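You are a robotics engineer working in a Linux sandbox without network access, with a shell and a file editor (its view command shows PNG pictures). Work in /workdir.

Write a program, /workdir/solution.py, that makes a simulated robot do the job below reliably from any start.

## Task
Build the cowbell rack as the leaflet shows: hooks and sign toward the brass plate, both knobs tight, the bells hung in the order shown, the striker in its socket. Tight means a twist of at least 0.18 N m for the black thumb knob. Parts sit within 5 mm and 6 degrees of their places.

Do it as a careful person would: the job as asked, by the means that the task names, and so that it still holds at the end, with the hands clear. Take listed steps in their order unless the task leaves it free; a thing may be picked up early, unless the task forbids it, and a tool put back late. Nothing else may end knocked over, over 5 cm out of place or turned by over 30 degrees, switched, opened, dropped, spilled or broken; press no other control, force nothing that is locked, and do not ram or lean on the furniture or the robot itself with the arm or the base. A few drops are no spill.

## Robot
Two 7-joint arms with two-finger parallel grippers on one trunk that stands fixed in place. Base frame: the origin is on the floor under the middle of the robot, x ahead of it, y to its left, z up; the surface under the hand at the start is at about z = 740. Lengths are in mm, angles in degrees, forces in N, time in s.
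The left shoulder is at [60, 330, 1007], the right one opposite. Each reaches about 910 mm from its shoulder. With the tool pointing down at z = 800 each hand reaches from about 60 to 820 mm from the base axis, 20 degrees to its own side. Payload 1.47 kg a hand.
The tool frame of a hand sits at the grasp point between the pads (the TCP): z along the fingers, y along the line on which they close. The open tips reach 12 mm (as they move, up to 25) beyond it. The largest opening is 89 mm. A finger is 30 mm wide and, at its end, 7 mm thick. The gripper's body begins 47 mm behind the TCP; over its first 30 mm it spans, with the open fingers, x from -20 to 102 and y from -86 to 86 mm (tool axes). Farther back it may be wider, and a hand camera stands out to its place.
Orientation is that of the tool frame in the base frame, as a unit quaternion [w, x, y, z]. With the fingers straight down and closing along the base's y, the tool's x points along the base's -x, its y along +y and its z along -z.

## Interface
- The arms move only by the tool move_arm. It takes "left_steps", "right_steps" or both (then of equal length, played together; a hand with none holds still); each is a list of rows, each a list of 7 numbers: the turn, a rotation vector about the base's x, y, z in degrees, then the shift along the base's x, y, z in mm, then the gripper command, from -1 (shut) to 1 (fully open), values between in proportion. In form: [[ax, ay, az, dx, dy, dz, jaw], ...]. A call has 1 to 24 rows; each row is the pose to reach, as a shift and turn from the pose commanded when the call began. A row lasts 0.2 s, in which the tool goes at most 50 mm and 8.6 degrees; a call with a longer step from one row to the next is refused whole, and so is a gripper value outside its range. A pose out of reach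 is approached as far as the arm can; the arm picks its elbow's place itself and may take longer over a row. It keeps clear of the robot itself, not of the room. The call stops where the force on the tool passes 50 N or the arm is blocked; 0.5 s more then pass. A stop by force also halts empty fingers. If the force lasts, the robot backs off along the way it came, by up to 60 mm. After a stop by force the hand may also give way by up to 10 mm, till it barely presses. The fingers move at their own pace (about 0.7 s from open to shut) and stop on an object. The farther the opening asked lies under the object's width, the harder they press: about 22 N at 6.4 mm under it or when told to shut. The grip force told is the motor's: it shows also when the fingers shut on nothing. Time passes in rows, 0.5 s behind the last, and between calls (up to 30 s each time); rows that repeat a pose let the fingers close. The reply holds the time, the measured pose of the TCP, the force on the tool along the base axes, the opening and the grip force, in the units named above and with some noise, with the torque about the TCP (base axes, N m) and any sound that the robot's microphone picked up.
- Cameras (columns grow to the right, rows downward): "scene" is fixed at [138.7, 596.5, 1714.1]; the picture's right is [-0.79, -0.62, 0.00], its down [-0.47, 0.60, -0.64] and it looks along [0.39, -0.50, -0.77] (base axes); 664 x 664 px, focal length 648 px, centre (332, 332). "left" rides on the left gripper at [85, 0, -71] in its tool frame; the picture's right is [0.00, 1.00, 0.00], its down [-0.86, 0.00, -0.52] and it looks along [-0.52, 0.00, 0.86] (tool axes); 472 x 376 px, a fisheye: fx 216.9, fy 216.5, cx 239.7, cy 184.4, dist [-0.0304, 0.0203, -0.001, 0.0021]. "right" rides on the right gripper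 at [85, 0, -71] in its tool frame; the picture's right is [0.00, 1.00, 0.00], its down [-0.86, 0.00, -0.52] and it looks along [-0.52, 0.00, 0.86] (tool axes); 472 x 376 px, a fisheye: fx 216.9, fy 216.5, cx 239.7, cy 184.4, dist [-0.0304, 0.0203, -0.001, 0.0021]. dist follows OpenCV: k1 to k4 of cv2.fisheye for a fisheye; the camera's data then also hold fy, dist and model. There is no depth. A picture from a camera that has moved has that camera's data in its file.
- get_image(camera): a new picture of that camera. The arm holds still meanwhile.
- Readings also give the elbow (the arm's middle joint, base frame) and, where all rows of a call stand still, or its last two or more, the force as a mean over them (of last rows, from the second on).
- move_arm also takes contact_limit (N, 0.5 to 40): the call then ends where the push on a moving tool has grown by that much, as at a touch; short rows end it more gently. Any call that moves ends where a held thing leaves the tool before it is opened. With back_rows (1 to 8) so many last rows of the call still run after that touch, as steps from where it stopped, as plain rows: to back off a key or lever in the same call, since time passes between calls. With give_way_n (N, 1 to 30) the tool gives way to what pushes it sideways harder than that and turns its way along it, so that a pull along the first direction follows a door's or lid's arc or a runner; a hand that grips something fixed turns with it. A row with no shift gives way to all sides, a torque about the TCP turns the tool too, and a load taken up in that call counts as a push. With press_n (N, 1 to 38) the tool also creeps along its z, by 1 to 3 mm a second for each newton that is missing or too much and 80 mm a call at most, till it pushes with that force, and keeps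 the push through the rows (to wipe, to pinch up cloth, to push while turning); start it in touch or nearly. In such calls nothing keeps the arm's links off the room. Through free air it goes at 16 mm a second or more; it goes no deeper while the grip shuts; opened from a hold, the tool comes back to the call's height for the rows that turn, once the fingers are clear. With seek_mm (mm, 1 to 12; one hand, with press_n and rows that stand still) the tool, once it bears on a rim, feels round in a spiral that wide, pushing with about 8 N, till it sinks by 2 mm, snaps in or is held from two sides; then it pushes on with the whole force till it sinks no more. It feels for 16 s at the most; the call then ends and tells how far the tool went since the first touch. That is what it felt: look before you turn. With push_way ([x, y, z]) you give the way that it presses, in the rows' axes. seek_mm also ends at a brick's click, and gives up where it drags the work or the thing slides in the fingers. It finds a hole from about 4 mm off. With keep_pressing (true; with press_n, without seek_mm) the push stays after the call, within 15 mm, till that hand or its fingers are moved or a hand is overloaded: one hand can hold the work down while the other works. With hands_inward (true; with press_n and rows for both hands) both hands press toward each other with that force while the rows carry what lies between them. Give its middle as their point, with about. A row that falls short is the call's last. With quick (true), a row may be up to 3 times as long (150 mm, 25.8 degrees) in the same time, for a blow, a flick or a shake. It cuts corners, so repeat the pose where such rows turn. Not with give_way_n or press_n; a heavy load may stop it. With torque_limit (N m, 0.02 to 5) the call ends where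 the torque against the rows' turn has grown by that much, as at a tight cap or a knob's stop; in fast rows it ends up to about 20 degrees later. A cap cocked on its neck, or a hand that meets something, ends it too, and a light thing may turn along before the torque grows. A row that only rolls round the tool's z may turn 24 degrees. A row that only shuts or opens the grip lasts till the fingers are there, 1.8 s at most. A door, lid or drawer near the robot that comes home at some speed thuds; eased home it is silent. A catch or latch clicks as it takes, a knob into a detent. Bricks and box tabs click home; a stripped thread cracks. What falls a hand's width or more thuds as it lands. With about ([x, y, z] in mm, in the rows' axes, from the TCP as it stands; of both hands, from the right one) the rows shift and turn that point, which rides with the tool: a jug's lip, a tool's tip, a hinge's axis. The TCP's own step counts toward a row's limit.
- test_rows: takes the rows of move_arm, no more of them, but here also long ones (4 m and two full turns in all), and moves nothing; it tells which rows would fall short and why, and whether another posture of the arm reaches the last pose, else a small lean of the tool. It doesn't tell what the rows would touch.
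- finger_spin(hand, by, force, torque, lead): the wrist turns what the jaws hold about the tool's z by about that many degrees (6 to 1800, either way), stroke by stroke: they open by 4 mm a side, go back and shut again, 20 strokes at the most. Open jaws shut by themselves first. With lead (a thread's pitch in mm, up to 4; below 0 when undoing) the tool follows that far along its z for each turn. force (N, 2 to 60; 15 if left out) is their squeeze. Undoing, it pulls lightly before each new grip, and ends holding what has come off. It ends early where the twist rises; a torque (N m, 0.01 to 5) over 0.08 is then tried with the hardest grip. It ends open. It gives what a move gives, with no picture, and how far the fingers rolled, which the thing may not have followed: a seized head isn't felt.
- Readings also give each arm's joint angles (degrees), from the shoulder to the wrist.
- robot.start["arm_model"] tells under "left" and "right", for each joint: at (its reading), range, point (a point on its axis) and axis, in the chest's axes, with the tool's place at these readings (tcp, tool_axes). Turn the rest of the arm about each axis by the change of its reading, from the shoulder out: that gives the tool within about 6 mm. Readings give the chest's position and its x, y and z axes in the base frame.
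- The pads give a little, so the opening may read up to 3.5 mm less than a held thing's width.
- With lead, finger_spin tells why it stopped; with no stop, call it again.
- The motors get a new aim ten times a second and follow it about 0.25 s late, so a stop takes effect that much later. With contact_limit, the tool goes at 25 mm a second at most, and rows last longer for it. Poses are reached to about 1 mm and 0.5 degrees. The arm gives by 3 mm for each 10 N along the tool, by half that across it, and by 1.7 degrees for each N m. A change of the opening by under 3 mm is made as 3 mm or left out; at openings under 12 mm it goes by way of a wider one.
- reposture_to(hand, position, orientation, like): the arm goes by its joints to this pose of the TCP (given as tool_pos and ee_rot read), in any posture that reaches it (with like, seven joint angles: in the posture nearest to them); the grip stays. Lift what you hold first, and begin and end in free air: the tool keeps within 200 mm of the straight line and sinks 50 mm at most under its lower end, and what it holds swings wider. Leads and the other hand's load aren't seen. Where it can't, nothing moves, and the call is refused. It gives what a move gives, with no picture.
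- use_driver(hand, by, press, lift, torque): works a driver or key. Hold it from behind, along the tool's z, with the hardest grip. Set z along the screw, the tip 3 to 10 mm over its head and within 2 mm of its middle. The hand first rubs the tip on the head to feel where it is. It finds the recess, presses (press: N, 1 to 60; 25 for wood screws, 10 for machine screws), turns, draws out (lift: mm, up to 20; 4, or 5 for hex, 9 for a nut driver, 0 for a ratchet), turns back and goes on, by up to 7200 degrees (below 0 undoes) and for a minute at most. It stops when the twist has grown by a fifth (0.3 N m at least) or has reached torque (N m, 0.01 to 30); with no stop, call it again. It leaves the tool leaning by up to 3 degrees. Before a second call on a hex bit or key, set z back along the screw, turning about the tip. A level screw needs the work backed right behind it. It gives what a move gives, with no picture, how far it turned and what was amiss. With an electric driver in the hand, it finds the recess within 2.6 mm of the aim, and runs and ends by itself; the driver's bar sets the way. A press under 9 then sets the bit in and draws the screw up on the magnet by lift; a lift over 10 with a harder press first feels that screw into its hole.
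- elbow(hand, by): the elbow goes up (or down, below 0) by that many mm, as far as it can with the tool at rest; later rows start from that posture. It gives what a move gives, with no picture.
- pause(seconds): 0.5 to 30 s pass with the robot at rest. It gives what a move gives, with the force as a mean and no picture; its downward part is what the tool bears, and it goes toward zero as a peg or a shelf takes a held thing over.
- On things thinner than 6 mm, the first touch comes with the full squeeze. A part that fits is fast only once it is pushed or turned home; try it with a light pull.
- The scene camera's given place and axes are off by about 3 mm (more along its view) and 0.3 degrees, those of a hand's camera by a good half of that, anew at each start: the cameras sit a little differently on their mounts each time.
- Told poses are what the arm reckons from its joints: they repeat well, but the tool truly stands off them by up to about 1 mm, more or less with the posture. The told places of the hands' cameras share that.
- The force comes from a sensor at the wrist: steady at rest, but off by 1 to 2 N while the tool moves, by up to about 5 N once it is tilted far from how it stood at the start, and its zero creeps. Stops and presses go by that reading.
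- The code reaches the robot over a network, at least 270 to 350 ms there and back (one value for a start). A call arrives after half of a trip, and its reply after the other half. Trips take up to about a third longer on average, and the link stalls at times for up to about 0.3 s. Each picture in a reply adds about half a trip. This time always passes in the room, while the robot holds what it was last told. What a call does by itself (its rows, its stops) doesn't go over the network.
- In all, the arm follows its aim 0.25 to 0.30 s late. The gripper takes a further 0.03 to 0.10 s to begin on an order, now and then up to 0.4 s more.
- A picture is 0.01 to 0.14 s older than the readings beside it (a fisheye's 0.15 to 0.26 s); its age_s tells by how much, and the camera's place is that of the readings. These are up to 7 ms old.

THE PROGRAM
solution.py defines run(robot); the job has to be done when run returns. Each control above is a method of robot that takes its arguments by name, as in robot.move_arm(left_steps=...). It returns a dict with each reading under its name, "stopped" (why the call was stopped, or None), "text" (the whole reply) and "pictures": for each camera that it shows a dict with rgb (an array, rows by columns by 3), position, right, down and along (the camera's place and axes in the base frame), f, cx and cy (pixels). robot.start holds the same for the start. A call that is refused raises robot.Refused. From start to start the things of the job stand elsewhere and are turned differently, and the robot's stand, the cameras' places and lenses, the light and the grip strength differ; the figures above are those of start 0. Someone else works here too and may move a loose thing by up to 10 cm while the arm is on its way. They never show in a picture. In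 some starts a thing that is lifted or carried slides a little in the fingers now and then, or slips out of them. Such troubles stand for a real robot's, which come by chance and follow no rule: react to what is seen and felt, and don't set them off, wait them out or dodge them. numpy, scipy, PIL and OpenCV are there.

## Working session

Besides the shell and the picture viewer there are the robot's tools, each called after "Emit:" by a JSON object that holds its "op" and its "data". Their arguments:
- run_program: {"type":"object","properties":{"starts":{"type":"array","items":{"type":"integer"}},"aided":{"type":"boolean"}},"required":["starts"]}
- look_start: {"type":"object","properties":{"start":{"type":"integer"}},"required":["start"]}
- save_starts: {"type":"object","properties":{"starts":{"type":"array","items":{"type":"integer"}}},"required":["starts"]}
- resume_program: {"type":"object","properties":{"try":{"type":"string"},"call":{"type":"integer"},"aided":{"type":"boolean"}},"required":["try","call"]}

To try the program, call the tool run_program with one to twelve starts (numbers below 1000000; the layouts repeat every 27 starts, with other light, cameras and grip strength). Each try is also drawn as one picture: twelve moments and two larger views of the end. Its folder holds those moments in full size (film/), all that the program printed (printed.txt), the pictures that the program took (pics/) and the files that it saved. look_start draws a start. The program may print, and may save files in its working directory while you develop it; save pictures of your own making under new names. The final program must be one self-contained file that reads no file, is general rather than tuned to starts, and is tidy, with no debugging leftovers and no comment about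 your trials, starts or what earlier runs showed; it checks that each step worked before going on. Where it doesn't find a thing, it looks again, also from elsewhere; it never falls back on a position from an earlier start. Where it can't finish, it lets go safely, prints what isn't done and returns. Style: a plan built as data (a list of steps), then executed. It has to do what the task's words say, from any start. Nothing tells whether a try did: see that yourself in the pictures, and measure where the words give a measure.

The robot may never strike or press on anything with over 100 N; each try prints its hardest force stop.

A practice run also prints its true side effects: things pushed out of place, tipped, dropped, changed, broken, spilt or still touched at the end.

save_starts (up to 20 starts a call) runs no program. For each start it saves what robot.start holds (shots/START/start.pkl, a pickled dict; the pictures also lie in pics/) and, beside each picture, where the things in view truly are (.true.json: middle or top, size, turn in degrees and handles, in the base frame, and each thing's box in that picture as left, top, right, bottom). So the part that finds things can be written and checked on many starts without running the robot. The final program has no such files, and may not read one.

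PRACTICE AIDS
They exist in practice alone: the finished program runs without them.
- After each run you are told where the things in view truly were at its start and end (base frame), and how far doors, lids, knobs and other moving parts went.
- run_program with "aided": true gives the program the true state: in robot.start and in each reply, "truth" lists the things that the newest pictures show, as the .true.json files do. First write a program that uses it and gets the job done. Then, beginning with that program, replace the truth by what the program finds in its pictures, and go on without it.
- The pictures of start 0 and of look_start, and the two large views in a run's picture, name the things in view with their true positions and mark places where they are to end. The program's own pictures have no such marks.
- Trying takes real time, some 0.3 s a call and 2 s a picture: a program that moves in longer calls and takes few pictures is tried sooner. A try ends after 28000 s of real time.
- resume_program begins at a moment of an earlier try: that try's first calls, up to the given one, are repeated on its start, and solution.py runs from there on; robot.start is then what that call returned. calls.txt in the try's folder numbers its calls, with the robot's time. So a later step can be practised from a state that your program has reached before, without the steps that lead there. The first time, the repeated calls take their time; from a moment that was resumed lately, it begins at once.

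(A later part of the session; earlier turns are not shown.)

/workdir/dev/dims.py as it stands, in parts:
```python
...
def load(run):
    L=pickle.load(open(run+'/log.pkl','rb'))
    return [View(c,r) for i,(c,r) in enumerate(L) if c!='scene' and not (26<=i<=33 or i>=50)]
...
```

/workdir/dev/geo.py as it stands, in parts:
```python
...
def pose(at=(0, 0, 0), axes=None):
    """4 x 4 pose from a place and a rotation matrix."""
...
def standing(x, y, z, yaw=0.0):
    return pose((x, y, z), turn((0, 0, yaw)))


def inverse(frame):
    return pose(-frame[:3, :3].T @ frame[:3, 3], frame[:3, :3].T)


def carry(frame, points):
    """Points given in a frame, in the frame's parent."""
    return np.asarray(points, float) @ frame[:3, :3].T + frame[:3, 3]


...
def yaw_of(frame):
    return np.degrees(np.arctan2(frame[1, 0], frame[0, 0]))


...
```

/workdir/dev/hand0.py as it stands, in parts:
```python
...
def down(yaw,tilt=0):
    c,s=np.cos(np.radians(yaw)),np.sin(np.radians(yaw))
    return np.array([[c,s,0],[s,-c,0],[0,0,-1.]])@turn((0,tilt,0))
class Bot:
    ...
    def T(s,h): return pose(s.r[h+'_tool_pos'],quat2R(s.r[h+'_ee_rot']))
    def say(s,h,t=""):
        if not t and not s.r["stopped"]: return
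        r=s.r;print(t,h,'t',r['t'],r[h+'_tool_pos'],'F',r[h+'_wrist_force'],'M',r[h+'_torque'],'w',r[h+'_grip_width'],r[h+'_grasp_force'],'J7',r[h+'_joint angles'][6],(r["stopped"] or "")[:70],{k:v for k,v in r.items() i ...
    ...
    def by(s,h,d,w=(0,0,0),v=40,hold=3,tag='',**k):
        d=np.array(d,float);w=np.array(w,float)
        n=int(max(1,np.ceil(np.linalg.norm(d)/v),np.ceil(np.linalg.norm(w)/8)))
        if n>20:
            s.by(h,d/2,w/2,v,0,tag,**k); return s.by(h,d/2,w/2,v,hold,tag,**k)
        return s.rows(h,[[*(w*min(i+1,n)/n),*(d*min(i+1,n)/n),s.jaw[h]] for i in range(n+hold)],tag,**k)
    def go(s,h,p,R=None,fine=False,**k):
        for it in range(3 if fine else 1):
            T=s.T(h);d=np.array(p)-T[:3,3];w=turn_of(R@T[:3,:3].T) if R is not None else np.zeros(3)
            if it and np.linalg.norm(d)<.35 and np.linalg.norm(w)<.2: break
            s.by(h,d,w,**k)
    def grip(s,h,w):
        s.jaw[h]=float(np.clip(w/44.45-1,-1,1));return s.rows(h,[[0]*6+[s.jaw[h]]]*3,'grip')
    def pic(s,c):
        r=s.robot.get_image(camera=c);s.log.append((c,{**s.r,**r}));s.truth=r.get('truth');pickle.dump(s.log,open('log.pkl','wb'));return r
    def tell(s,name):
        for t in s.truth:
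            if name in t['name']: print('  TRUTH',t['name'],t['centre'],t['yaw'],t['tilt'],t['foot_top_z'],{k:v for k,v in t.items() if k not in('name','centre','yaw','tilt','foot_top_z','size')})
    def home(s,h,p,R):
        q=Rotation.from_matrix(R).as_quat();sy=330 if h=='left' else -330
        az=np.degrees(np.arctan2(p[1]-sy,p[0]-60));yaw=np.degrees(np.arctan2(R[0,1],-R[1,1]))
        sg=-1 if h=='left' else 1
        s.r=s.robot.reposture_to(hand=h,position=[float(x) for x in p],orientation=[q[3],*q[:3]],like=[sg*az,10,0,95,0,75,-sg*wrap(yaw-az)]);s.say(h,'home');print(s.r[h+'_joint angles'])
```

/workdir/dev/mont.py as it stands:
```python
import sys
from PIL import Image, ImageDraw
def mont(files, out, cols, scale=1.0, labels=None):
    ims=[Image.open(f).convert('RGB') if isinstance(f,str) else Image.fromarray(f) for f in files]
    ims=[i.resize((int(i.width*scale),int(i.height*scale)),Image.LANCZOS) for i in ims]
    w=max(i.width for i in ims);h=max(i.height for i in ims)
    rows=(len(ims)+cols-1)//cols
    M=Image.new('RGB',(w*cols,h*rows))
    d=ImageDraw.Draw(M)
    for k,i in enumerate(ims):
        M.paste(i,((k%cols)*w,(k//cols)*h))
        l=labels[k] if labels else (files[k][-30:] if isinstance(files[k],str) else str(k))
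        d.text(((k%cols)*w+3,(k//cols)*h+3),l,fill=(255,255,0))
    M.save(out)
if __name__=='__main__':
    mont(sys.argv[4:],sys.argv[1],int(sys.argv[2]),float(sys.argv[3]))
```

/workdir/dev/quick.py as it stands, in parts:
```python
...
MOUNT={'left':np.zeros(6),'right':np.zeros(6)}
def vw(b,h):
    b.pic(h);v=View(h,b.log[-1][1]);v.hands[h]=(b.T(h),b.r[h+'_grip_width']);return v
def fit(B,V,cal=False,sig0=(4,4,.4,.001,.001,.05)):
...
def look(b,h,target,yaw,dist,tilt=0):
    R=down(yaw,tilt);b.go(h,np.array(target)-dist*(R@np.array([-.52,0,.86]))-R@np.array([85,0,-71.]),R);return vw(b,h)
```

Emit:
{"op": "resume_program", "data": {"try": "010_start14", "call": 106, "aided": true}}

```text
start 14: the program ran to its end; ended at 274 s after 29 calls; force stops 0; side effects: rk post0 is still touched; picture: runs/011_start14/film.png
truly, at the start (base frame, mm): slate rack base middle [602.0, 8.0, 765.0], turned -92.0 degrees; oak post middle [609.0, 292.0, 840.0], turned -87.0 degrees; oak post middle [729.0, 299.0, 840.0], turned -87.0 degrees; hook beam middle [461.0, -58.0, 753.0], turned -86.0 degrees; supper sign middle [594.0, 421.0, 765.0], turned 17.0 degrees; red cowbell middle [588.0, -312.0, 782.0], turned -38.0 degrees; yellow cowbell middle [438.0, -372.0, 778.0], turned -160.0 degrees; green cowbell middle [366.0, -186.0, 776.0], turned -123.0 degrees; white cowbell middle [729.0, -120.0, 773.0], turned 25.0 degrees; bell striker middle [669.0, 295.0, 805.0], turned -87.0 degrees; black thumb knob middle [730.0, 24.0, 751.0], turned -5.0 degrees; black thumb knob middle [378.0, 29.0, 751.0], turned -117.0 degrees; wooden parts holder middle [669.0, 295.0, 760.0], turned 3.0 degrees
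truly, at the end (base frame, mm): slate rack base middle [602.0, 8.0, 765.0], turned -92.0 degrees; oak post middle [620.0, -160.0, 848.0], turned -91.0 degrees; oak post middle [629.0, 175.0, 848.0], turned -91.0 degrees; hook beam middle [601.0, 7.0, 923.0], turned -92.0 degrees; supper sign middle [594.0, 421.0, 765.0], turned 17.0 degrees; red cowbell middle [588.0, -312.0, 782.0], turned -38.0 degrees; yellow cowbell middle [438.0, -372.0, 778.0], turned -160.0 degrees; green cowbell middle [366.0, -186.0, 776.0], turned -123.0 degrees; white cowbell middle [729.0, -120.0, 773.0], turned 25.0 degrees; bell striker middle [669.0, 295.0, 805.0], turned -87.0 degrees; black thumb knob middle [730.0, 24.0, 751.0], turned -5.0 degrees; black thumb knob middle [378.0, 29.0, 751.0], turned -117.0 degrees; bell rack leaflet middle [901.0, -17.0, 873.0], turned -83.0 degrees; wooden parts holder middle [669.0, 295.0, 760.0], turned 3.0 degrees
g {'fingers rolled': 0.0, 'strokes': 0}
  TRUTH black thumb knob [730.0, 24.0, 751.0] -5.0 0 [740.0, 762.0] {}
  TRUTH black thumb knob [378.0, 29.0, 751.0] -117.0 0 [740.0, 762.0] {}
t: 270.4
left_tool_pos: [449.6, 330.5, 1080.1]
left_ee_rot: [0.002, 1.0, 0.0, 0.003]
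left_wrist_force: [-0.4, 0.0, -0.1]
left_mean force: [-0.24, 0.11, -0.03]
left_torque: [0.0, -0.05, 0.01]
left_grip_width: 45.2
left_grasp_force: 0.1
left_joint angles: [28.8, -19.5, -24.0, 116.1, -7.7, 81.5, 7.2]
left_elbow: [23.9, 374.0, 1298.9]
right_tool_pos: [617.7, -160.0, 962.7]
right_ee_rot: [0.001, 0.996, 0.088, 0.001]
right_wrist_force: [0.5, -0.2, 0.3]
right_mean force: [0.54, -0.1, 0.16]
right_torque: [0.04, 0.07, 0.0]
right_grip_width: 0.0
right_grasp_force: 22.6
right_joint angles: [16.5, 22.1, 0.6, 88.7, -0.4, 69.0, 7.1]
right_elbow: [211.9, -283.9, 1258.9]
chest position: [0.0, -0.1, 1007.0]
chest axes: [[1.0, 0.0, 0.0], [0.0, 1.0, 0.0], [0.0, 0.0, 1.0]]
fingers rolled: 0.0
strokes: 0
stopped: the jaws are shut, and hold nothing
spin right t 270.4 [617.7, -160.0, 962.7] F [0.5, -0.2, 0.3] M [0.04, 0.07, 0.0] w 0.0 22.6 J7 7.1 the jaws are shut, and hold nothing {'fingers rolled': 0.0, 'strokes': 0}
  TRUTH black thumb knob [730.0, 24.0, 751.0] -5.0 0 [740.0, 762.0] {}
  TRUTH black thumb knob [378.0, 29.0, 751.0] -117.0 0 [740.0, 762.0] {}
t: 273.2
left_tool_pos: [449.5, 330.5, 1080.1]
left_ee_rot: [0.002, 1.0, 0.0, 0.003]
left_wrist_force: [-0.2, 0.1, -0.1]
left_mean force: [-0.22, 0.1, -0.01]
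left_torque: [-0.01, -0.03, 0.0]
left_grip_width: 45.2
left_grasp_force: 0.1
left_joint angles: [28.8, -19.5, -24.0, 116.1, -7.7, 81.5, 7.2]
left_elbow: [23.9, 374.0, 1298.9]
right_tool_pos: [617.8, -160.0, 962.7]
right_ee_rot: [0.001, 0.996, 0.088, 0.001]
right_wrist_force: [0.6, -0.3, 0.1]
right_mean force: [0.53, -0.1, 0.12]
right_torque: [0.07, 0.09, 0.01]
right_grip_width: 0.0
right_grasp_force: 23.1
right_joint angles: [16.5, 22.1, 0.6, 88.7, -0.4, 69.0, 7.1]
right_elbow: [211.9, -283.9, 1258.9]
chest position: [0.0, -0.1, 1007.0]
chest axes: [[1.0, 0.0, 0.0], [0.0, 1.0, 0.0], [0.0, 0.0, 1.0]]
fingers rolled: 0.0
strokes: 0
stopped: the jaws are shut, and hold nothing
spin right t 273.2 [617.8, -160.0, 962.7] F [0.6, -0.3, 0.1] M [0.07, 0.09, 0.01] w 0.0 23.1 J7 7.1 the jaws are shut, and hold nothing {'fingers rolled': 0.0, 'strokes': 0}
  TRUTH black thumb knob [730.0, 24.0, 751.0] -5.0 0 [740.0, 762.0] {}
  TRUTH black thumb knob [378.0, 29.0, 751.0] -117.0 0 [740.0, 762.0] {}
```

```bash
cd /workdir; grep -E "^(grip|lift|fit|touch|\[| right|  TRUTH)" runs/011_start14/printed.txt | head -20 | cut -c1-200; ls runs/011_start14/pics/*.png | tail -12
```

```text
grip right t 234.3 [623.6, 7.7, 937.0] F [0.5, -0.2, 0.4] M [0.04, 0.08, 0.0] w 45.2 0.1 J7 132.9  
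fit knob [730.89  25.77 740.  ] [-0.  0. -0.]
grip right t 252.8 [687.6, 12.1, 883.8] F [0.4, -0.2, 0.4] M [0.04, 0.05, 0.0] w 0.0 23.1 J7 33.4  
lift right t 253.9 [686.4, 10.8, 894.7] F [0.0, -0.5, 0.8] M [0.1, -0.01, 0.01] w 0.0 22.5 J7 33.3  
  TRUTH black thumb knob [730.0, 24.0, 751.0] -5.0 0 [740.0, 762.0] {}
  TRUTH black thumb knob [378.0, 29.0, 751.0] -117.0 0 [740.0, 762.0] {}
fit knob [687.78  11.27 868.38] [ 0.15 -0.08 -4.24]
[ 1.19175133 -0.45735845 26.32649751]
  TRUTH black thumb knob [730.0, 24.0, 751.0] -5.0 0 [740.0, 762.0] {}
  TRUTH black thumb knob [378.0, 29.0, 751.0] -117.0 0 [740.0, 762.0] {}
touch right t 264.7 [617.7, -160.0, 962.7] F [0.6, 0.1, 0.8] M [0.01, 0.07, 0.0] w 0.0 22.8 J7 7.1 stopped in row 6 (right hand): the force on the tool changed by as muc 
  TRUTH black thumb knob [730.0, 24.0, 751.0] -5.0 0 [740.0, 762.0] {}
  TRUTH black thumb knob [378.0, 29.0, 751.0] -117.0 0 [740.0, 762.0] {}
  TRUTH black thumb knob [730.0, 24.0, 751.0] -5.0 0 [740.0, 762.0] {}
  TRUTH black thumb knob [378.0, 29.0, 751.0] -117.0 0 [740.0, 762.0] {}
  TRUTH black thumb knob [730.0, 24.0, 751.0] -5.0 0 [740.0, 762.0] {}
  TRUTH black thumb knob [378.0, 29.0, 751.0] -117.0 0 [740.0, 762.0] {}
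  TRUTH black thumb knob [730.0, 24.0, 751.0] -5.0 0 [740.0, 762.0] {}
  TRUTH black thumb knob [378.0, 29.0, 751.0] -117.0 0 [740.0, 762.0] {}
runs/011_start14/pics/140_right.png
runs/011_start14/pics/142_right.png
runs/011_start14/pics/151_right.png
runs/011_start14/pics/157_right.png
runs/011_start14/pics/159_right.png
runs/011_start14/pics/161_right.png
runs/011_start14/pics/163_right.png
runs/011_start14/pics/165_right.png
runs/011_start14/pics/166_scene.png
```

```bash
cd /workdir; cat > solution.py <<'E'
import sys; sys.path.insert(0,'/workdir/dev')
from quick import *
def run(robot):
    b=Bot(robot) if 'left_tool_pos' in robot.start else None
    B,M=pickle.load(open('/workdir/v/st14.pkl','rb'));MOUNT.update(M)
    h='right'
    b.grip(h,45);b.by(h,[0,0,70])
    K=standing(378,29,740)
    b.go(h,[420,0,1000],down(0))
    V=[look(b,h,K[:3,3],0,170),look(b,h,K[:3,3],90,170)]
    K,=fit([('knob',K)],V,sig0=(3,3,.2,.001,.001,.0001))
    R=down(90);p=K[:3,3]+[0,0,26]
    b.go(h,p+[0,0,50],R);b.go(h,p,R,fine=True);b.grip(h,0)
    b.by(h,[0,0,230],tag='lift');v=vw(b,h);b.tell('knob')
    G=pose((0,0,26),np.diag([1,-1,-1.]))
    F,=fit([('knob',b.T(h)@G)],[v],sig0=(3,.3,3,.005,.03,.0001));G=inverse(b.T(h))@F;print(G[:3,3])
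    tip=np.array([619,-159.7,937]);R=down(10)
    b.go(h,tip+[0,0,70],R);b.go(h,tip+[0,0,4]-R@G[:3,3],R,fine=True);vw(b,h);b.tell('knob')
    b.by(h,[0,0,-14],v=1.5,hold=0,contact_limit=4,tag='touch');vw(b,h);b.tell('knob')
    for i in range(3):
        b.r=robot.finger_spin(hand=h,by=1080,force=20,torque=.25,lead=1.0);print(b.r['stopped']);b.say(h,'spin');vw(b,h);b.tell('knob')
    b.pic('scene')
E
```

```text
(no output)
```

Emit:
{"op": "resume_program", "data": {"try": "010_start14", "call": 106, "aided": true}}

```text
start 14: the program ran to its end; ended at 429 s after 28 calls; force stops 0; side effects: none; picture: runs/012_start14/film.png
truly, at the start (base frame, mm): slate rack base middle [602.0, 8.0, 765.0], turned -92.0 degrees; oak post middle [609.0, 292.0, 840.0], turned -87.0 degrees; oak post middle [729.0, 299.0, 840.0], turned -87.0 degrees; hook beam middle [461.0, -58.0, 753.0], turned -86.0 degrees; supper sign middle [594.0, 421.0, 765.0], turned 17.0 degrees; red cowbell middle [588.0, -312.0, 782.0], turned -38.0 degrees; yellow cowbell middle [438.0, -372.0, 778.0], turned -160.0 degrees; green cowbell middle [366.0, -186.0, 776.0], turned -123.0 degrees; white cowbell middle [729.0, -120.0, 773.0], turned 25.0 degrees; bell striker middle [669.0, 295.0, 805.0], turned -87.0 degrees; black thumb knob middle [730.0, 24.0, 751.0], turned -5.0 degrees; black thumb knob middle [378.0, 29.0, 751.0], turned -117.0 degrees; wooden parts holder middle [669.0, 295.0, 760.0], turned 3.0 degrees
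truly, at the end (base frame, mm): slate rack base middle [602.0, 8.0, 765.0], turned -92.0 degrees; oak post middle [620.0, -160.0, 848.0], turned -92.0 degrees; oak post middle [629.0, 175.0, 848.0], turned -92.0 degrees; hook beam middle [602.0, 8.0, 923.0], turned -91.0 degrees; supper sign middle [594.0, 421.0, 765.0], turned 17.0 degrees; red cowbell middle [588.0, -312.0, 782.0], turned -38.0 degrees; yellow cowbell middle [438.0, -372.0, 778.0], turned -160.0 degrees; green cowbell middle [366.0, -186.0, 776.0], turned -123.0 degrees; white cowbell middle [729.0, -120.0, 773.0], turned 25.0 degrees; bell striker middle [669.0, 295.0, 805.0], turned -87.0 degrees; black thumb knob middle [730.0, 24.0, 751.0], turned -5.0 degrees; black thumb knob middle [620.0, -160.0, 939.0], turned 154.0 degrees; bell rack leaflet middle [901.0, -17.0, 873.0], turned -83.0 degrees; wooden parts holder middle [669.0, 295.0, 760.0], turned 3.0 degrees
grip right t 234.3 [623.6, 7.7, 937.0] F [0.5, -0.2, 0.4] M [0.04, 0.08, 0.0] w 45.2 0.1 J7 132.9  
fit knob [378.6   29.63 739.77] [0. 0. 0.]
grip right t 255.9 [379.5, 29.5, 765.8] F [0.3, -0.2, 0.2] M [0.05, 0.04, 0.0] w 27.9 28.1 J7 -9.8  
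lift right t 258.6 [379.0, 30.1, 995.3] F [0.4, -0.2, -0.1] M [0.04, 0.05, 0.0] w 27.9 27.6 J7 -25.3  
  TRUTH black thumb knob [730.0, 24.0, 751.0] -5.0 0 [740.0, 762.0] {}
  TRUTH black thumb knob [379.0, 29.0, 981.0] -117.0 0 [970.0, 992.0] {}
fit knob [378.71  29.01 968.2 ] [-1.40e-01  6.00e-02  9.04e+01]
[-1.08883554 -0.29609591 27.10236858]
  TRUTH black thumb knob [730.0, 24.0, 751.0] -5.0 0 [740.0, 762.0] {}
  TRUTH black thumb knob [619.0, -160.0, 952.0] 162.0 0 [941.0, 963.0] {}
touch right t 270.7 [621.2, -160.4, 960.2] F [0.2, -0.5, 0.9] M [0.05, 0.05, 0.0] w 27.9 27.9 J7 23.6 stopped in row 9 (right hand): the force on the tool changed by as muc 
  TRUTH black thumb knob [730.0, 24.0, 751.0] -5.0 0 [740.0, 762.0] {}
  TRUTH black thumb knob [620.0, -160.0, 945.0] 162.0 0 [934.0, 956.0] {}
None
spin right t 333.0 [619.8, -160.5, 959.5] F [0.3, 0.2, 0.1] M [-0.01, 0.05, 0.0] w 42.0 0.0 J7 147.2  {'fingers rolled': 1040.0, 'strokes': 7}
  TRUTH black thumb knob [730.0, 24.0, 751.0] -5.0 0 [740.0, 762.0] {}
  TRUTH black thumb knob [619.0, -160.0, 942.0] -157.0 0 [931.0, 953.0] {}
None
spin right t 394.0 [618.6, -158.1, 957.5] F [0.8, 0.2, 0.4] M [0.0, 0.13, 0.0] w 42.0 0.1 J7 155.6  {'fingers rolled': 910.0, 'strokes': 6}
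  TRUTH black thumb knob [730.0, 24.0, 751.0] -5.0 0 [740.0, 762.0] {}
  TRUTH black thumb knob [620.0, -160.0, 940.0] 15.0 0 [929.0, 951.0] {}
the twist at the wrist rose to the torque asked for
spin right t 427.6 [617.7, -159.8, 957.7] F [0.5, 0.3, 0.0] M [-0.02, 0.09, 0.0] w 41.6 0.1 J7 -27.5 the twist at the wrist rose to the torque asked for {'fingers rolled': 208.0, 'strokes': 4}
  TRUTH black thumb knob [730.0, 24.0, 751.0] -5.0 0 [740.0, 762.0] {}
  TRUTH black thumb knob [620.0, -160.0, 939.0] 154.0 0 [928.0, 950.0] {}
```

```bash
cd /workdir
tail -3 runs/012_start14/calls.txt; python - <<'E'
import pickle
L=pickle.load(open('/workdir/runs/012_start14/log.pkl','rb'))
print({k:v for k,v in L[-2][1].items() if k not in('pictures','truth')})
E
cat > solution.py <<'E'
import sys; sys.path.insert(0,'/workdir/dev')
from quick import *
def run(robot):
    b=Bot(robot)
    B,M=pickle.load(open('/workdir/v/st14.pkl','rb'));MOUNT.update(M)
    h='right'
    b.grip(h,27);b.by(h,[0,0,0],w=[0,0,-12],v=3,hold=2,torque_limit=.3,tag='check');print(b.r['text'][-300:]);b.tell('knob') if b.truth else 0
    b.grip(h,45);b.by(h,[0,0,70]);b.home(h,[560,-300,1020],down(0))
    Bm=B@pose((0,22.3,170))
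    h='left'
    S=standing(594,421,740,17)
    V=[look(b,h,S[:3,3],17,220),look(b,h,S[:3,3],-60,220)]
    S,=fit([('sign',S)],V)
    R=down(yaw_of(S));p=carry(S,[0,0,49]);b.grip(h,40)
    b.go(h,p+[0,0,50],R);b.go(h,p,R,fine=True);b.grip(h,0);G=inverse(b.T(h))@S;G[1,3]=0
    b.by(h,[0,0,240],tag='lift');v=vw(b,h);b.tell('sign')
    F,=fit([('sign',b.T(h)@G)],[v],sig0=(3,.3,3,.005,.03,.005));print(np.round(F[:3,3]-(b.T(h)@G)[:3,3],1))
    T=Bm@pose((0,0,31))@inverse(G)
    b.go(h,[560,150,1040],T[:3,:3]);b.go(h,T[:3,3]+[0,0,25],T[:3,:3]);b.go(h,T[:3,3],T[:3,:3],fine=True);vw(b,h);b.tell('sign')
    b.by(h,[0,0,-26],v=2,hold=0,contact_limit=5,tag='insert');vw(b,h);b.tell('sign')
    b.grip(h,30);b.by(h,[0,0,50]);vw(b,h);b.tell('sign')
    b.go(h,[480,300,1050],down(0))
    h='right'
    for name,F,top,x,tilt in[('red',standing(588,-312,740,-38),83,-111,20),('yellow',standing(438,-372,740,20),76.6,-37,0)]:
        V=[look(b,h,F[:3,3],0,230),look(b,h,F[:3,3],60,230)]
        F,=fit([(name,F)],V);b.grip(h,45)
        R=down(yaw_of(F)+90,tilt);p=carry(F,[0,0,top-14])-R[:,2]*(10 if not tilt else 6)-[0,0,3]*np.array(tilt==0)*-1
        b.go(h,p+[0,0,50],R);b.go(h,p,R,fine=True);b.grip(h,0);G=inverse(b.T(h))@F
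        b.by(h,[0,0,170],tag='lift');v=vw(b,h);b.tell(name)
        F,=fit([(name,b.T(h)@G)],[v],sig0=(.3,3,3,.05,.01,.01));print(np.round(F[:3,3]-(b.T(h)@G)[:3,3],1))
        T=Bm@pose((x,-75,12.5+15-top))@inverse(G)
        b.go(h,[480,-200,990],T[:3,:3]);b.go(h,T[:3,3]-50*Bm[:3,1],T[:3,:3]);b.go(h,T[:3,3],T[:3,:3],fine=True);vw(b,h)
        b.by(h,Bm[:3,1]*38,v=4,hold=2,contact_limit=3,tag='thread');vw(b,h);b.tell(name)
        b.by(h,[0,0,-18],v=2,hold=0,contact_limit=1.5,tag='lower');vw(b,h);b.tell(name)
        b.grip(h,45);vw(b,h);b.tell(name);b.by(h,-R[:,2]*0+[0,0,45]);b.by(h,-Bm[:3,1]*90);vw(b,h);b.tell(name)
        b.go(h,[450,-250,1000],down(0))
    b.pic('scene');b.tell('cowbell')
E
```

```text
132 427.6 s finger_spin
133 427.9 s get_image
134 428.4 s get_image
{'stopped': None, 'text': 'taken', 't': 427.6, 'left_tool_pos': [449.6, 330.5, 1080.1], 'left_ee_rot': [0.002, 1.0, 0.0, 0.003], 'left_wrist_force': [-0.1, -0.1, -0.3], 'left_mean force': [-0.21, -0.24, -0.31], 'left_torque': [0.02, -0.02, 0.01], 'left_grip_width': 45.2, 'left_grasp_force': 0.0, 'left_joint angles': [28.6, -19.4, -23.9, 116.1, -7.6, 81.5, 7.1], 'left_elbow': [24.0, 374.1, 1299.0], 'right_tool_pos': [617.7, -159.8, 957.7], 'right_ee_rot': [0.009, 0.912, 0.411, 0.007], 'right_wrist_force': [0.5, 0.3, 0.0], 'right_mean force': [0.71, 0.15, 0.11], 'right_torque': [-0.02, 0.09, 0.0], 'right_grip_width': 41.6, 'right_grasp_force': 0.1, 'right_joint angles': [7.0, 22.0, 12.6, 90.4, -6.1, 67.3, -27.5], 'right_elbow': [214.9, -300.0, 1258.9], 'chest position': [0.0, -0.1, 1007.0], 'chest axes': [[1.0, 0.0, 0.0], [0.0, 1.0, 0.0], [0.0, 0.0, 1.0]], 'fingers rolled': 208.0, 'strokes': 4, 'taken': ''}
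```

Emit:
{"op": "resume_program", "data": {"try": "012_start14", "call": 132, "aided": true}}

```text
start 14: the program ran to its end; ended at 580 s after 84 calls; force stops 0; side effects: none; picture: runs/013_start14/film.png
truly, at the start (base frame, mm): slate rack base middle [602.0, 8.0, 765.0], turned -92.0 degrees; oak post middle [609.0, 292.0, 840.0], turned -87.0 degrees; oak post middle [729.0, 299.0, 840.0], turned -87.0 degrees; hook beam middle [461.0, -58.0, 753.0], turned -86.0 degrees; supper sign middle [594.0, 421.0, 765.0], turned 17.0 degrees; red cowbell middle [588.0, -312.0, 782.0], turned -38.0 degrees; yellow cowbell middle [438.0, -372.0, 778.0], turned -160.0 degrees; green cowbell middle [366.0, -186.0, 776.0], turned -123.0 degrees; white cowbell middle [729.0, -120.0, 773.0], turned 25.0 degrees; bell striker middle [669.0, 295.0, 805.0], turned -87.0 degrees; black thumb knob middle [730.0, 24.0, 751.0], turned -5.0 degrees; black thumb knob middle [378.0, 29.0, 751.0], turned -117.0 degrees; wooden parts holder middle [669.0, 295.0, 760.0], turned 3.0 degrees
truly, at the end (base frame, mm): slate rack base middle [602.0, 8.0, 765.0], turned -92.0 degrees; oak post middle [618.0, -160.0, 849.0], turned -92.0 degrees; oak post middle [627.0, 176.0, 849.0], turned -92.0 degrees; hook beam middle [599.0, 8.0, 923.0], turned -92.0 degrees; supper sign middle [606.0, 389.0, 746.0], turned 22.0 degrees; red cowbell middle [586.0, 119.0, 883.0], turned -92.0 degrees; yellow cowbell middle [586.0, 45.0, 886.0], turned 88.0 degrees; green cowbell middle [366.0, -186.0, 776.0], turned -123.0 degrees; white cowbell middle [729.0, -120.0, 773.0], turned 25.0 degrees; bell striker middle [669.0, 295.0, 805.0], turned -87.0 degrees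; black thumb knob middle [730.0, 24.0, 751.0], turned -5.0 degrees; black thumb knob middle [616.0, -160.0, 939.0], turned 153.0 degrees; wooden parts holder middle [669.0, 295.0, 760.0], turned 3.0 degrees
] F [0.7, 0.0, -1.1] M [0.01, 0.11, 0.03] w 46.7 27.7 J7 -67.3  
  TRUTH red cowbell [584.0, -312.0, 941.0] -39.0 1 [899.0, 983.0] {}
fit red [ 582.64 -311.41  898.58] [  0.17   0.57 -38.17]
[ 0.2  0.5 -0.6]
thread right t 515.5 [588.5, 119.5, 932.4] F [0.8, 0.6, -1.0] M [-0.06, 0.11, -0.03] w 46.7 27.6 J7 70.8  
  TRUTH red cowbell [589.0, 120.0, 896.0] -92.0 0 [854.0, 938.0] {}
lower right t 518.4 [588.9, 120.0, 921.1] F [0.7, 0.0, 0.3] M [-0.06, 0.16, -0.04] w 46.7 27.0 J7 71.9 stopped in row 8 (right hand): the force on the tool changed by as muc 
  TRUTH red cowbell [590.0, 120.0, 884.0] -92.0 0 [843.0, 926.0] {}
grip right t 520.4 [588.9, 120.0, 921.1] F [0.7, 0.3, 0.1] M [-0.07, 0.13, -0.04] w 46.7 15.5 J7 72.0  
  TRUTH red cowbell [590.0, 120.0, 884.0] -92.0 0 [843.0, 926.0] {}
 right t 523.5 [588.0, 120.2, 967.4] F [0.7, 0.5, 0.1] M [-0.05, 0.12, -0.03] w 44.5 0.1 J7 68.5 stopped in row 5 (right hand): the held thing left the tool; the comma 
  TRUTH red cowbell [587.0, 119.0, 883.0] -92.0 1 [841.0, 925.0] {}
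fit yellow [ 437.5  -371.82  739.74] [0.000e+00 1.000e-02 2.018e+01]
grip right t 537.5 [455.5, -342.4, 867.1] F [0.8, 0.2, 0.0] M [-0.01, 0.13, -0.01] w 44.5 0.1 J7 -19.8  
grip right t 547.2 [438.0, -371.1, 815.1] F [0.6, 0.3, 0.5] M [0.06, 0.12, 0.01] w 26.8 27.9 J7 -67.2  
lift right t 549.6 [437.9, -371.0, 984.7] F [0.7, 0.2, -0.7] M [0.0, 0.11, -0.01] w 26.8 27.5 J7 -72.8  
  TRUTH yellow cowbell [438.0, -372.0, 948.0] -160.0 0 [910.0, 987.0] {}
fit yellow [ 437.5  -371.07  909.28] [-0.18  0.14 20.22]
[ 0.2  0.2 -0.1]
thread right t 566.1 [588.9, 45.1, 936.6] F [0.8, 0.1, -0.5] M [0.01, 0.14, -0.01] w 26.8 28.2 J7 19.0  
  TRUTH yellow cowbell [587.0, 46.0, 902.0] 88.0 0 [863.0, 941.0] {}
lower right t 569.3 [588.8, 45.3, 922.2] F [0.5, -0.4, 0.3] M [0.0, 0.09, -0.01] w 26.8 27.4 J7 19.2 stopped in row 9 (right hand): the force on the tool changed by as muc 
  TRUTH yellow cowbell [587.0, 47.0, 887.0] 88.0 0 [849.0, 926.0] {}
grip right t 571.5 [588.8, 45.3, 922.2] F [0.7, -0.1, 0.4] M [0.02, 0.12, -0.01] w 45.2 0.0 J7 19.2  
  TRUTH yellow cowbell [586.0, 45.0, 886.0] 88.0 1 [847.0, 925.0] {}
  TRUTH yellow cowbell [586.0, 45.0, 886.0] 88.0 1 [847.0, 925.0] {}
  TRUTH red cowbell [586.0, 119.0, 883.0] -92.0 1 [841.0, 925.0] {}
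  TRUTH yellow cowbell [586.0, 45.0, 886.0] 88.0 1 [847.0, 925.0] {}
  TRUTH green cowbell [366.0, -186.0, 776.0] -123.0 0 [740.0, 811.0] {}
  TRUTH white cowbell [729.0, -120.0, 773.0] 25.0 0 [740.0, 806.0] {}
```

```bash
cd /workdir; head -42 runs/013_start14/printed.txt | cut -c1-230; ls runs/013_start14/pics/*.png | wc -l;  python dev/mont.py v/g.png 5 0.8 runs/013_start14/pics/*.png
```

```text
grip right t 429.2 [617.8, -159.8, 957.8] F [0.9, -0.9, 0.3] M [0.02, 0.12, -0.01] w 27.6 2.1 J7 -27.5  
check right t 430.9 [617.7, -159.5, 957.9] F [1.0, 0.1, 0.3] M [0.0, 0.15, 0.0] w 27.9 3.1 J7 -16.1  
_width: 27.9
right_grasp_force: 3.1
right_joint angles: [8.4, 22.1, 10.9, 90.1, -5.7, 67.6, -16.1]
right_elbow: [215.0, -297.0, 1258.9]
right joints allow a turn about the tool's z of: [200.0, -170.0]
chest position: [0.0, -0.1, 1007.0]
chest axes: [[1.0, 0.0, 0.0], [0.0, 1.0, 0.0], [0.0, 0.0, 1.0]]
  TRUTH black thumb knob [730.0, 24.0, 751.0] -5.0 0 [740.0, 762.0] {}
  TRUTH black thumb knob [620.0, -160.0, 939.0] 154.0 0 [928.0, 950.0] {}
grip right t 432.5 [617.7, -159.6, 957.9] F [0.6, 0.0, 0.4] M [0.02, 0.09, 0.0] w 44.8 0.1 J7 -16.1  
home right t 436.6 [560.9, -299.7, 1019.7] F [0.9, 0.1, 0.1] M [0.0, 0.14, 0.0] w 44.8 0.1 J7 3.6  
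[0.8, 4.6, 2.8, 102.7, -0.3, 72.6, 3.6]
fit sign [593.24 421.35 740.32] [-0.02 -0.02 17.  ]
grip left t 445.8 [609.2, 396.0, 858.6] F [-0.2, -0.2, -0.3] M [0.04, -0.03, 0.01] w 40.1 0.1 J7 -72.2  
grip left t 454.6 [593.3, 421.2, 789.3] F [0.0, -0.2, -0.2] M [0.04, -0.04, 0.01] w 12.0 27.7 J7 -6.1  
lift left t 456.9 [593.3, 421.6, 1029.5] F [-0.2, -0.1, -0.2] M [0.02, -0.03, 0.01] w 0.0 22.5 J7 2.2 stopped in row 9 (left hand): the held thing left the tool; the comman {'heard': 'thud'}
  TRUTH supper sign [606.0, 389.0, 746.0] 22.0 90 [740.0, 752.0] {}
fit sign [592.2  421.26 979.69] [-0.29 -0.11 17.15]
[-1.1 -0.3 -0.8]
  TRUTH supper sign [606.0, 389.0, 746.0] 22.0 90 [740.0, 752.0] {}
insert left t 472.8 [624.4, 8.8, 964.5] F [-0.1, -0.3, -0.1] M [0.05, -0.01, 0.01] w 0.0 21.7 J7 -64.8  
  TRUTH supper sign [606.0, 389.0, 746.0] 22.0 90 [740.0, 752.0] {}
grip left t 475.2 [624.4, 8.9, 964.2] F [-0.4, 0.1, -0.1] M [0.0, -0.05, 0.02] w 30.0 0.1 J7 -64.8  
  TRUTH supper sign [606.0, 389.0, 746.0] 22.0 90 [740.0, 752.0] {}
fit red [ 587.16 -311.9   740.19] [ 1.000e-02  1.000e-02 -3.827e+01]
grip right t 490.1 [605.8, -282.6, 867.1] F [0.8, 0.0, 0.4] M [0.02, 0.14, 0.0] w 44.8 0.3 J7 -51.1  
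grip right t 499.2 [587.0, -313.6, 818.2] F [-3.1, 2.6, 18.5] M [-0.29, 0.03, -0.1] w 46.7 27.2 J7 -75.8  
lift right t 501.7 [583.3, -314.0, 977.2] F [0.7, 0.0, -1.1] M [0.01, 0.11, 0.03] w 46.7 27.7 J7 -67.3  
  TRUTH red cowbell [584.0, -312.0, 941.0] -39.0 1 [899.0, 983.0] {}
fit red [ 582.64 -311.41  898.58] [  0.17   0.57 -38.17]
[ 0.2  0.5 -0.6]
thread right t 515.5 [588.5, 119.5, 932.4] F [0.8, 0.6, -1.0] M [-0.06, 0.11, -0.03] w 46.7 27.6 J7 70.8  
  TRUTH red cowbell [589.0, 120.0, 896.0] -92.0 0 [854.0, 938.0] {}
lower right t 518.4 [588.9, 120.0, 921.1] F [0.7, 0.0, 0.3] M [-0.06, 0.16, -0.04] w 46.7 27.0 J7 71.9 stopped in row 8 (right hand): the force on the tool changed by as muc 
  TRUTH red cowbell [590.0, 120.0, 884.0] -92.0 0 [843.0, 926.0] {}
grip right t 520.4 [588.9, 120.0, 921.1] F [0.7, 0.3, 0.1] M [-0.07, 0.13, -0.04] w 46.7 15.5 J7 72.0  
  TRUTH red cowbell [590.0, 120.0, 884.0] -92.0 0 [843.0, 926.0] {}
 right t 523.5 [588.0, 120.2, 967.4] F [0.7, 0.5, 0.1] M [-0.05, 0.12, -0.03] w 44.5 0.1 J7 68.5 stopped in row 5 (right hand): the held thing left the tool; the comma 
  TRUTH red cowbell [587.0, 119.0, 883.0] -92.0 1 [841.0, 925.0] {}
fit yellow [ 437.5  -371.82  739.74] [0.000e+00 1.000e-02 2.018e+01]
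23
```

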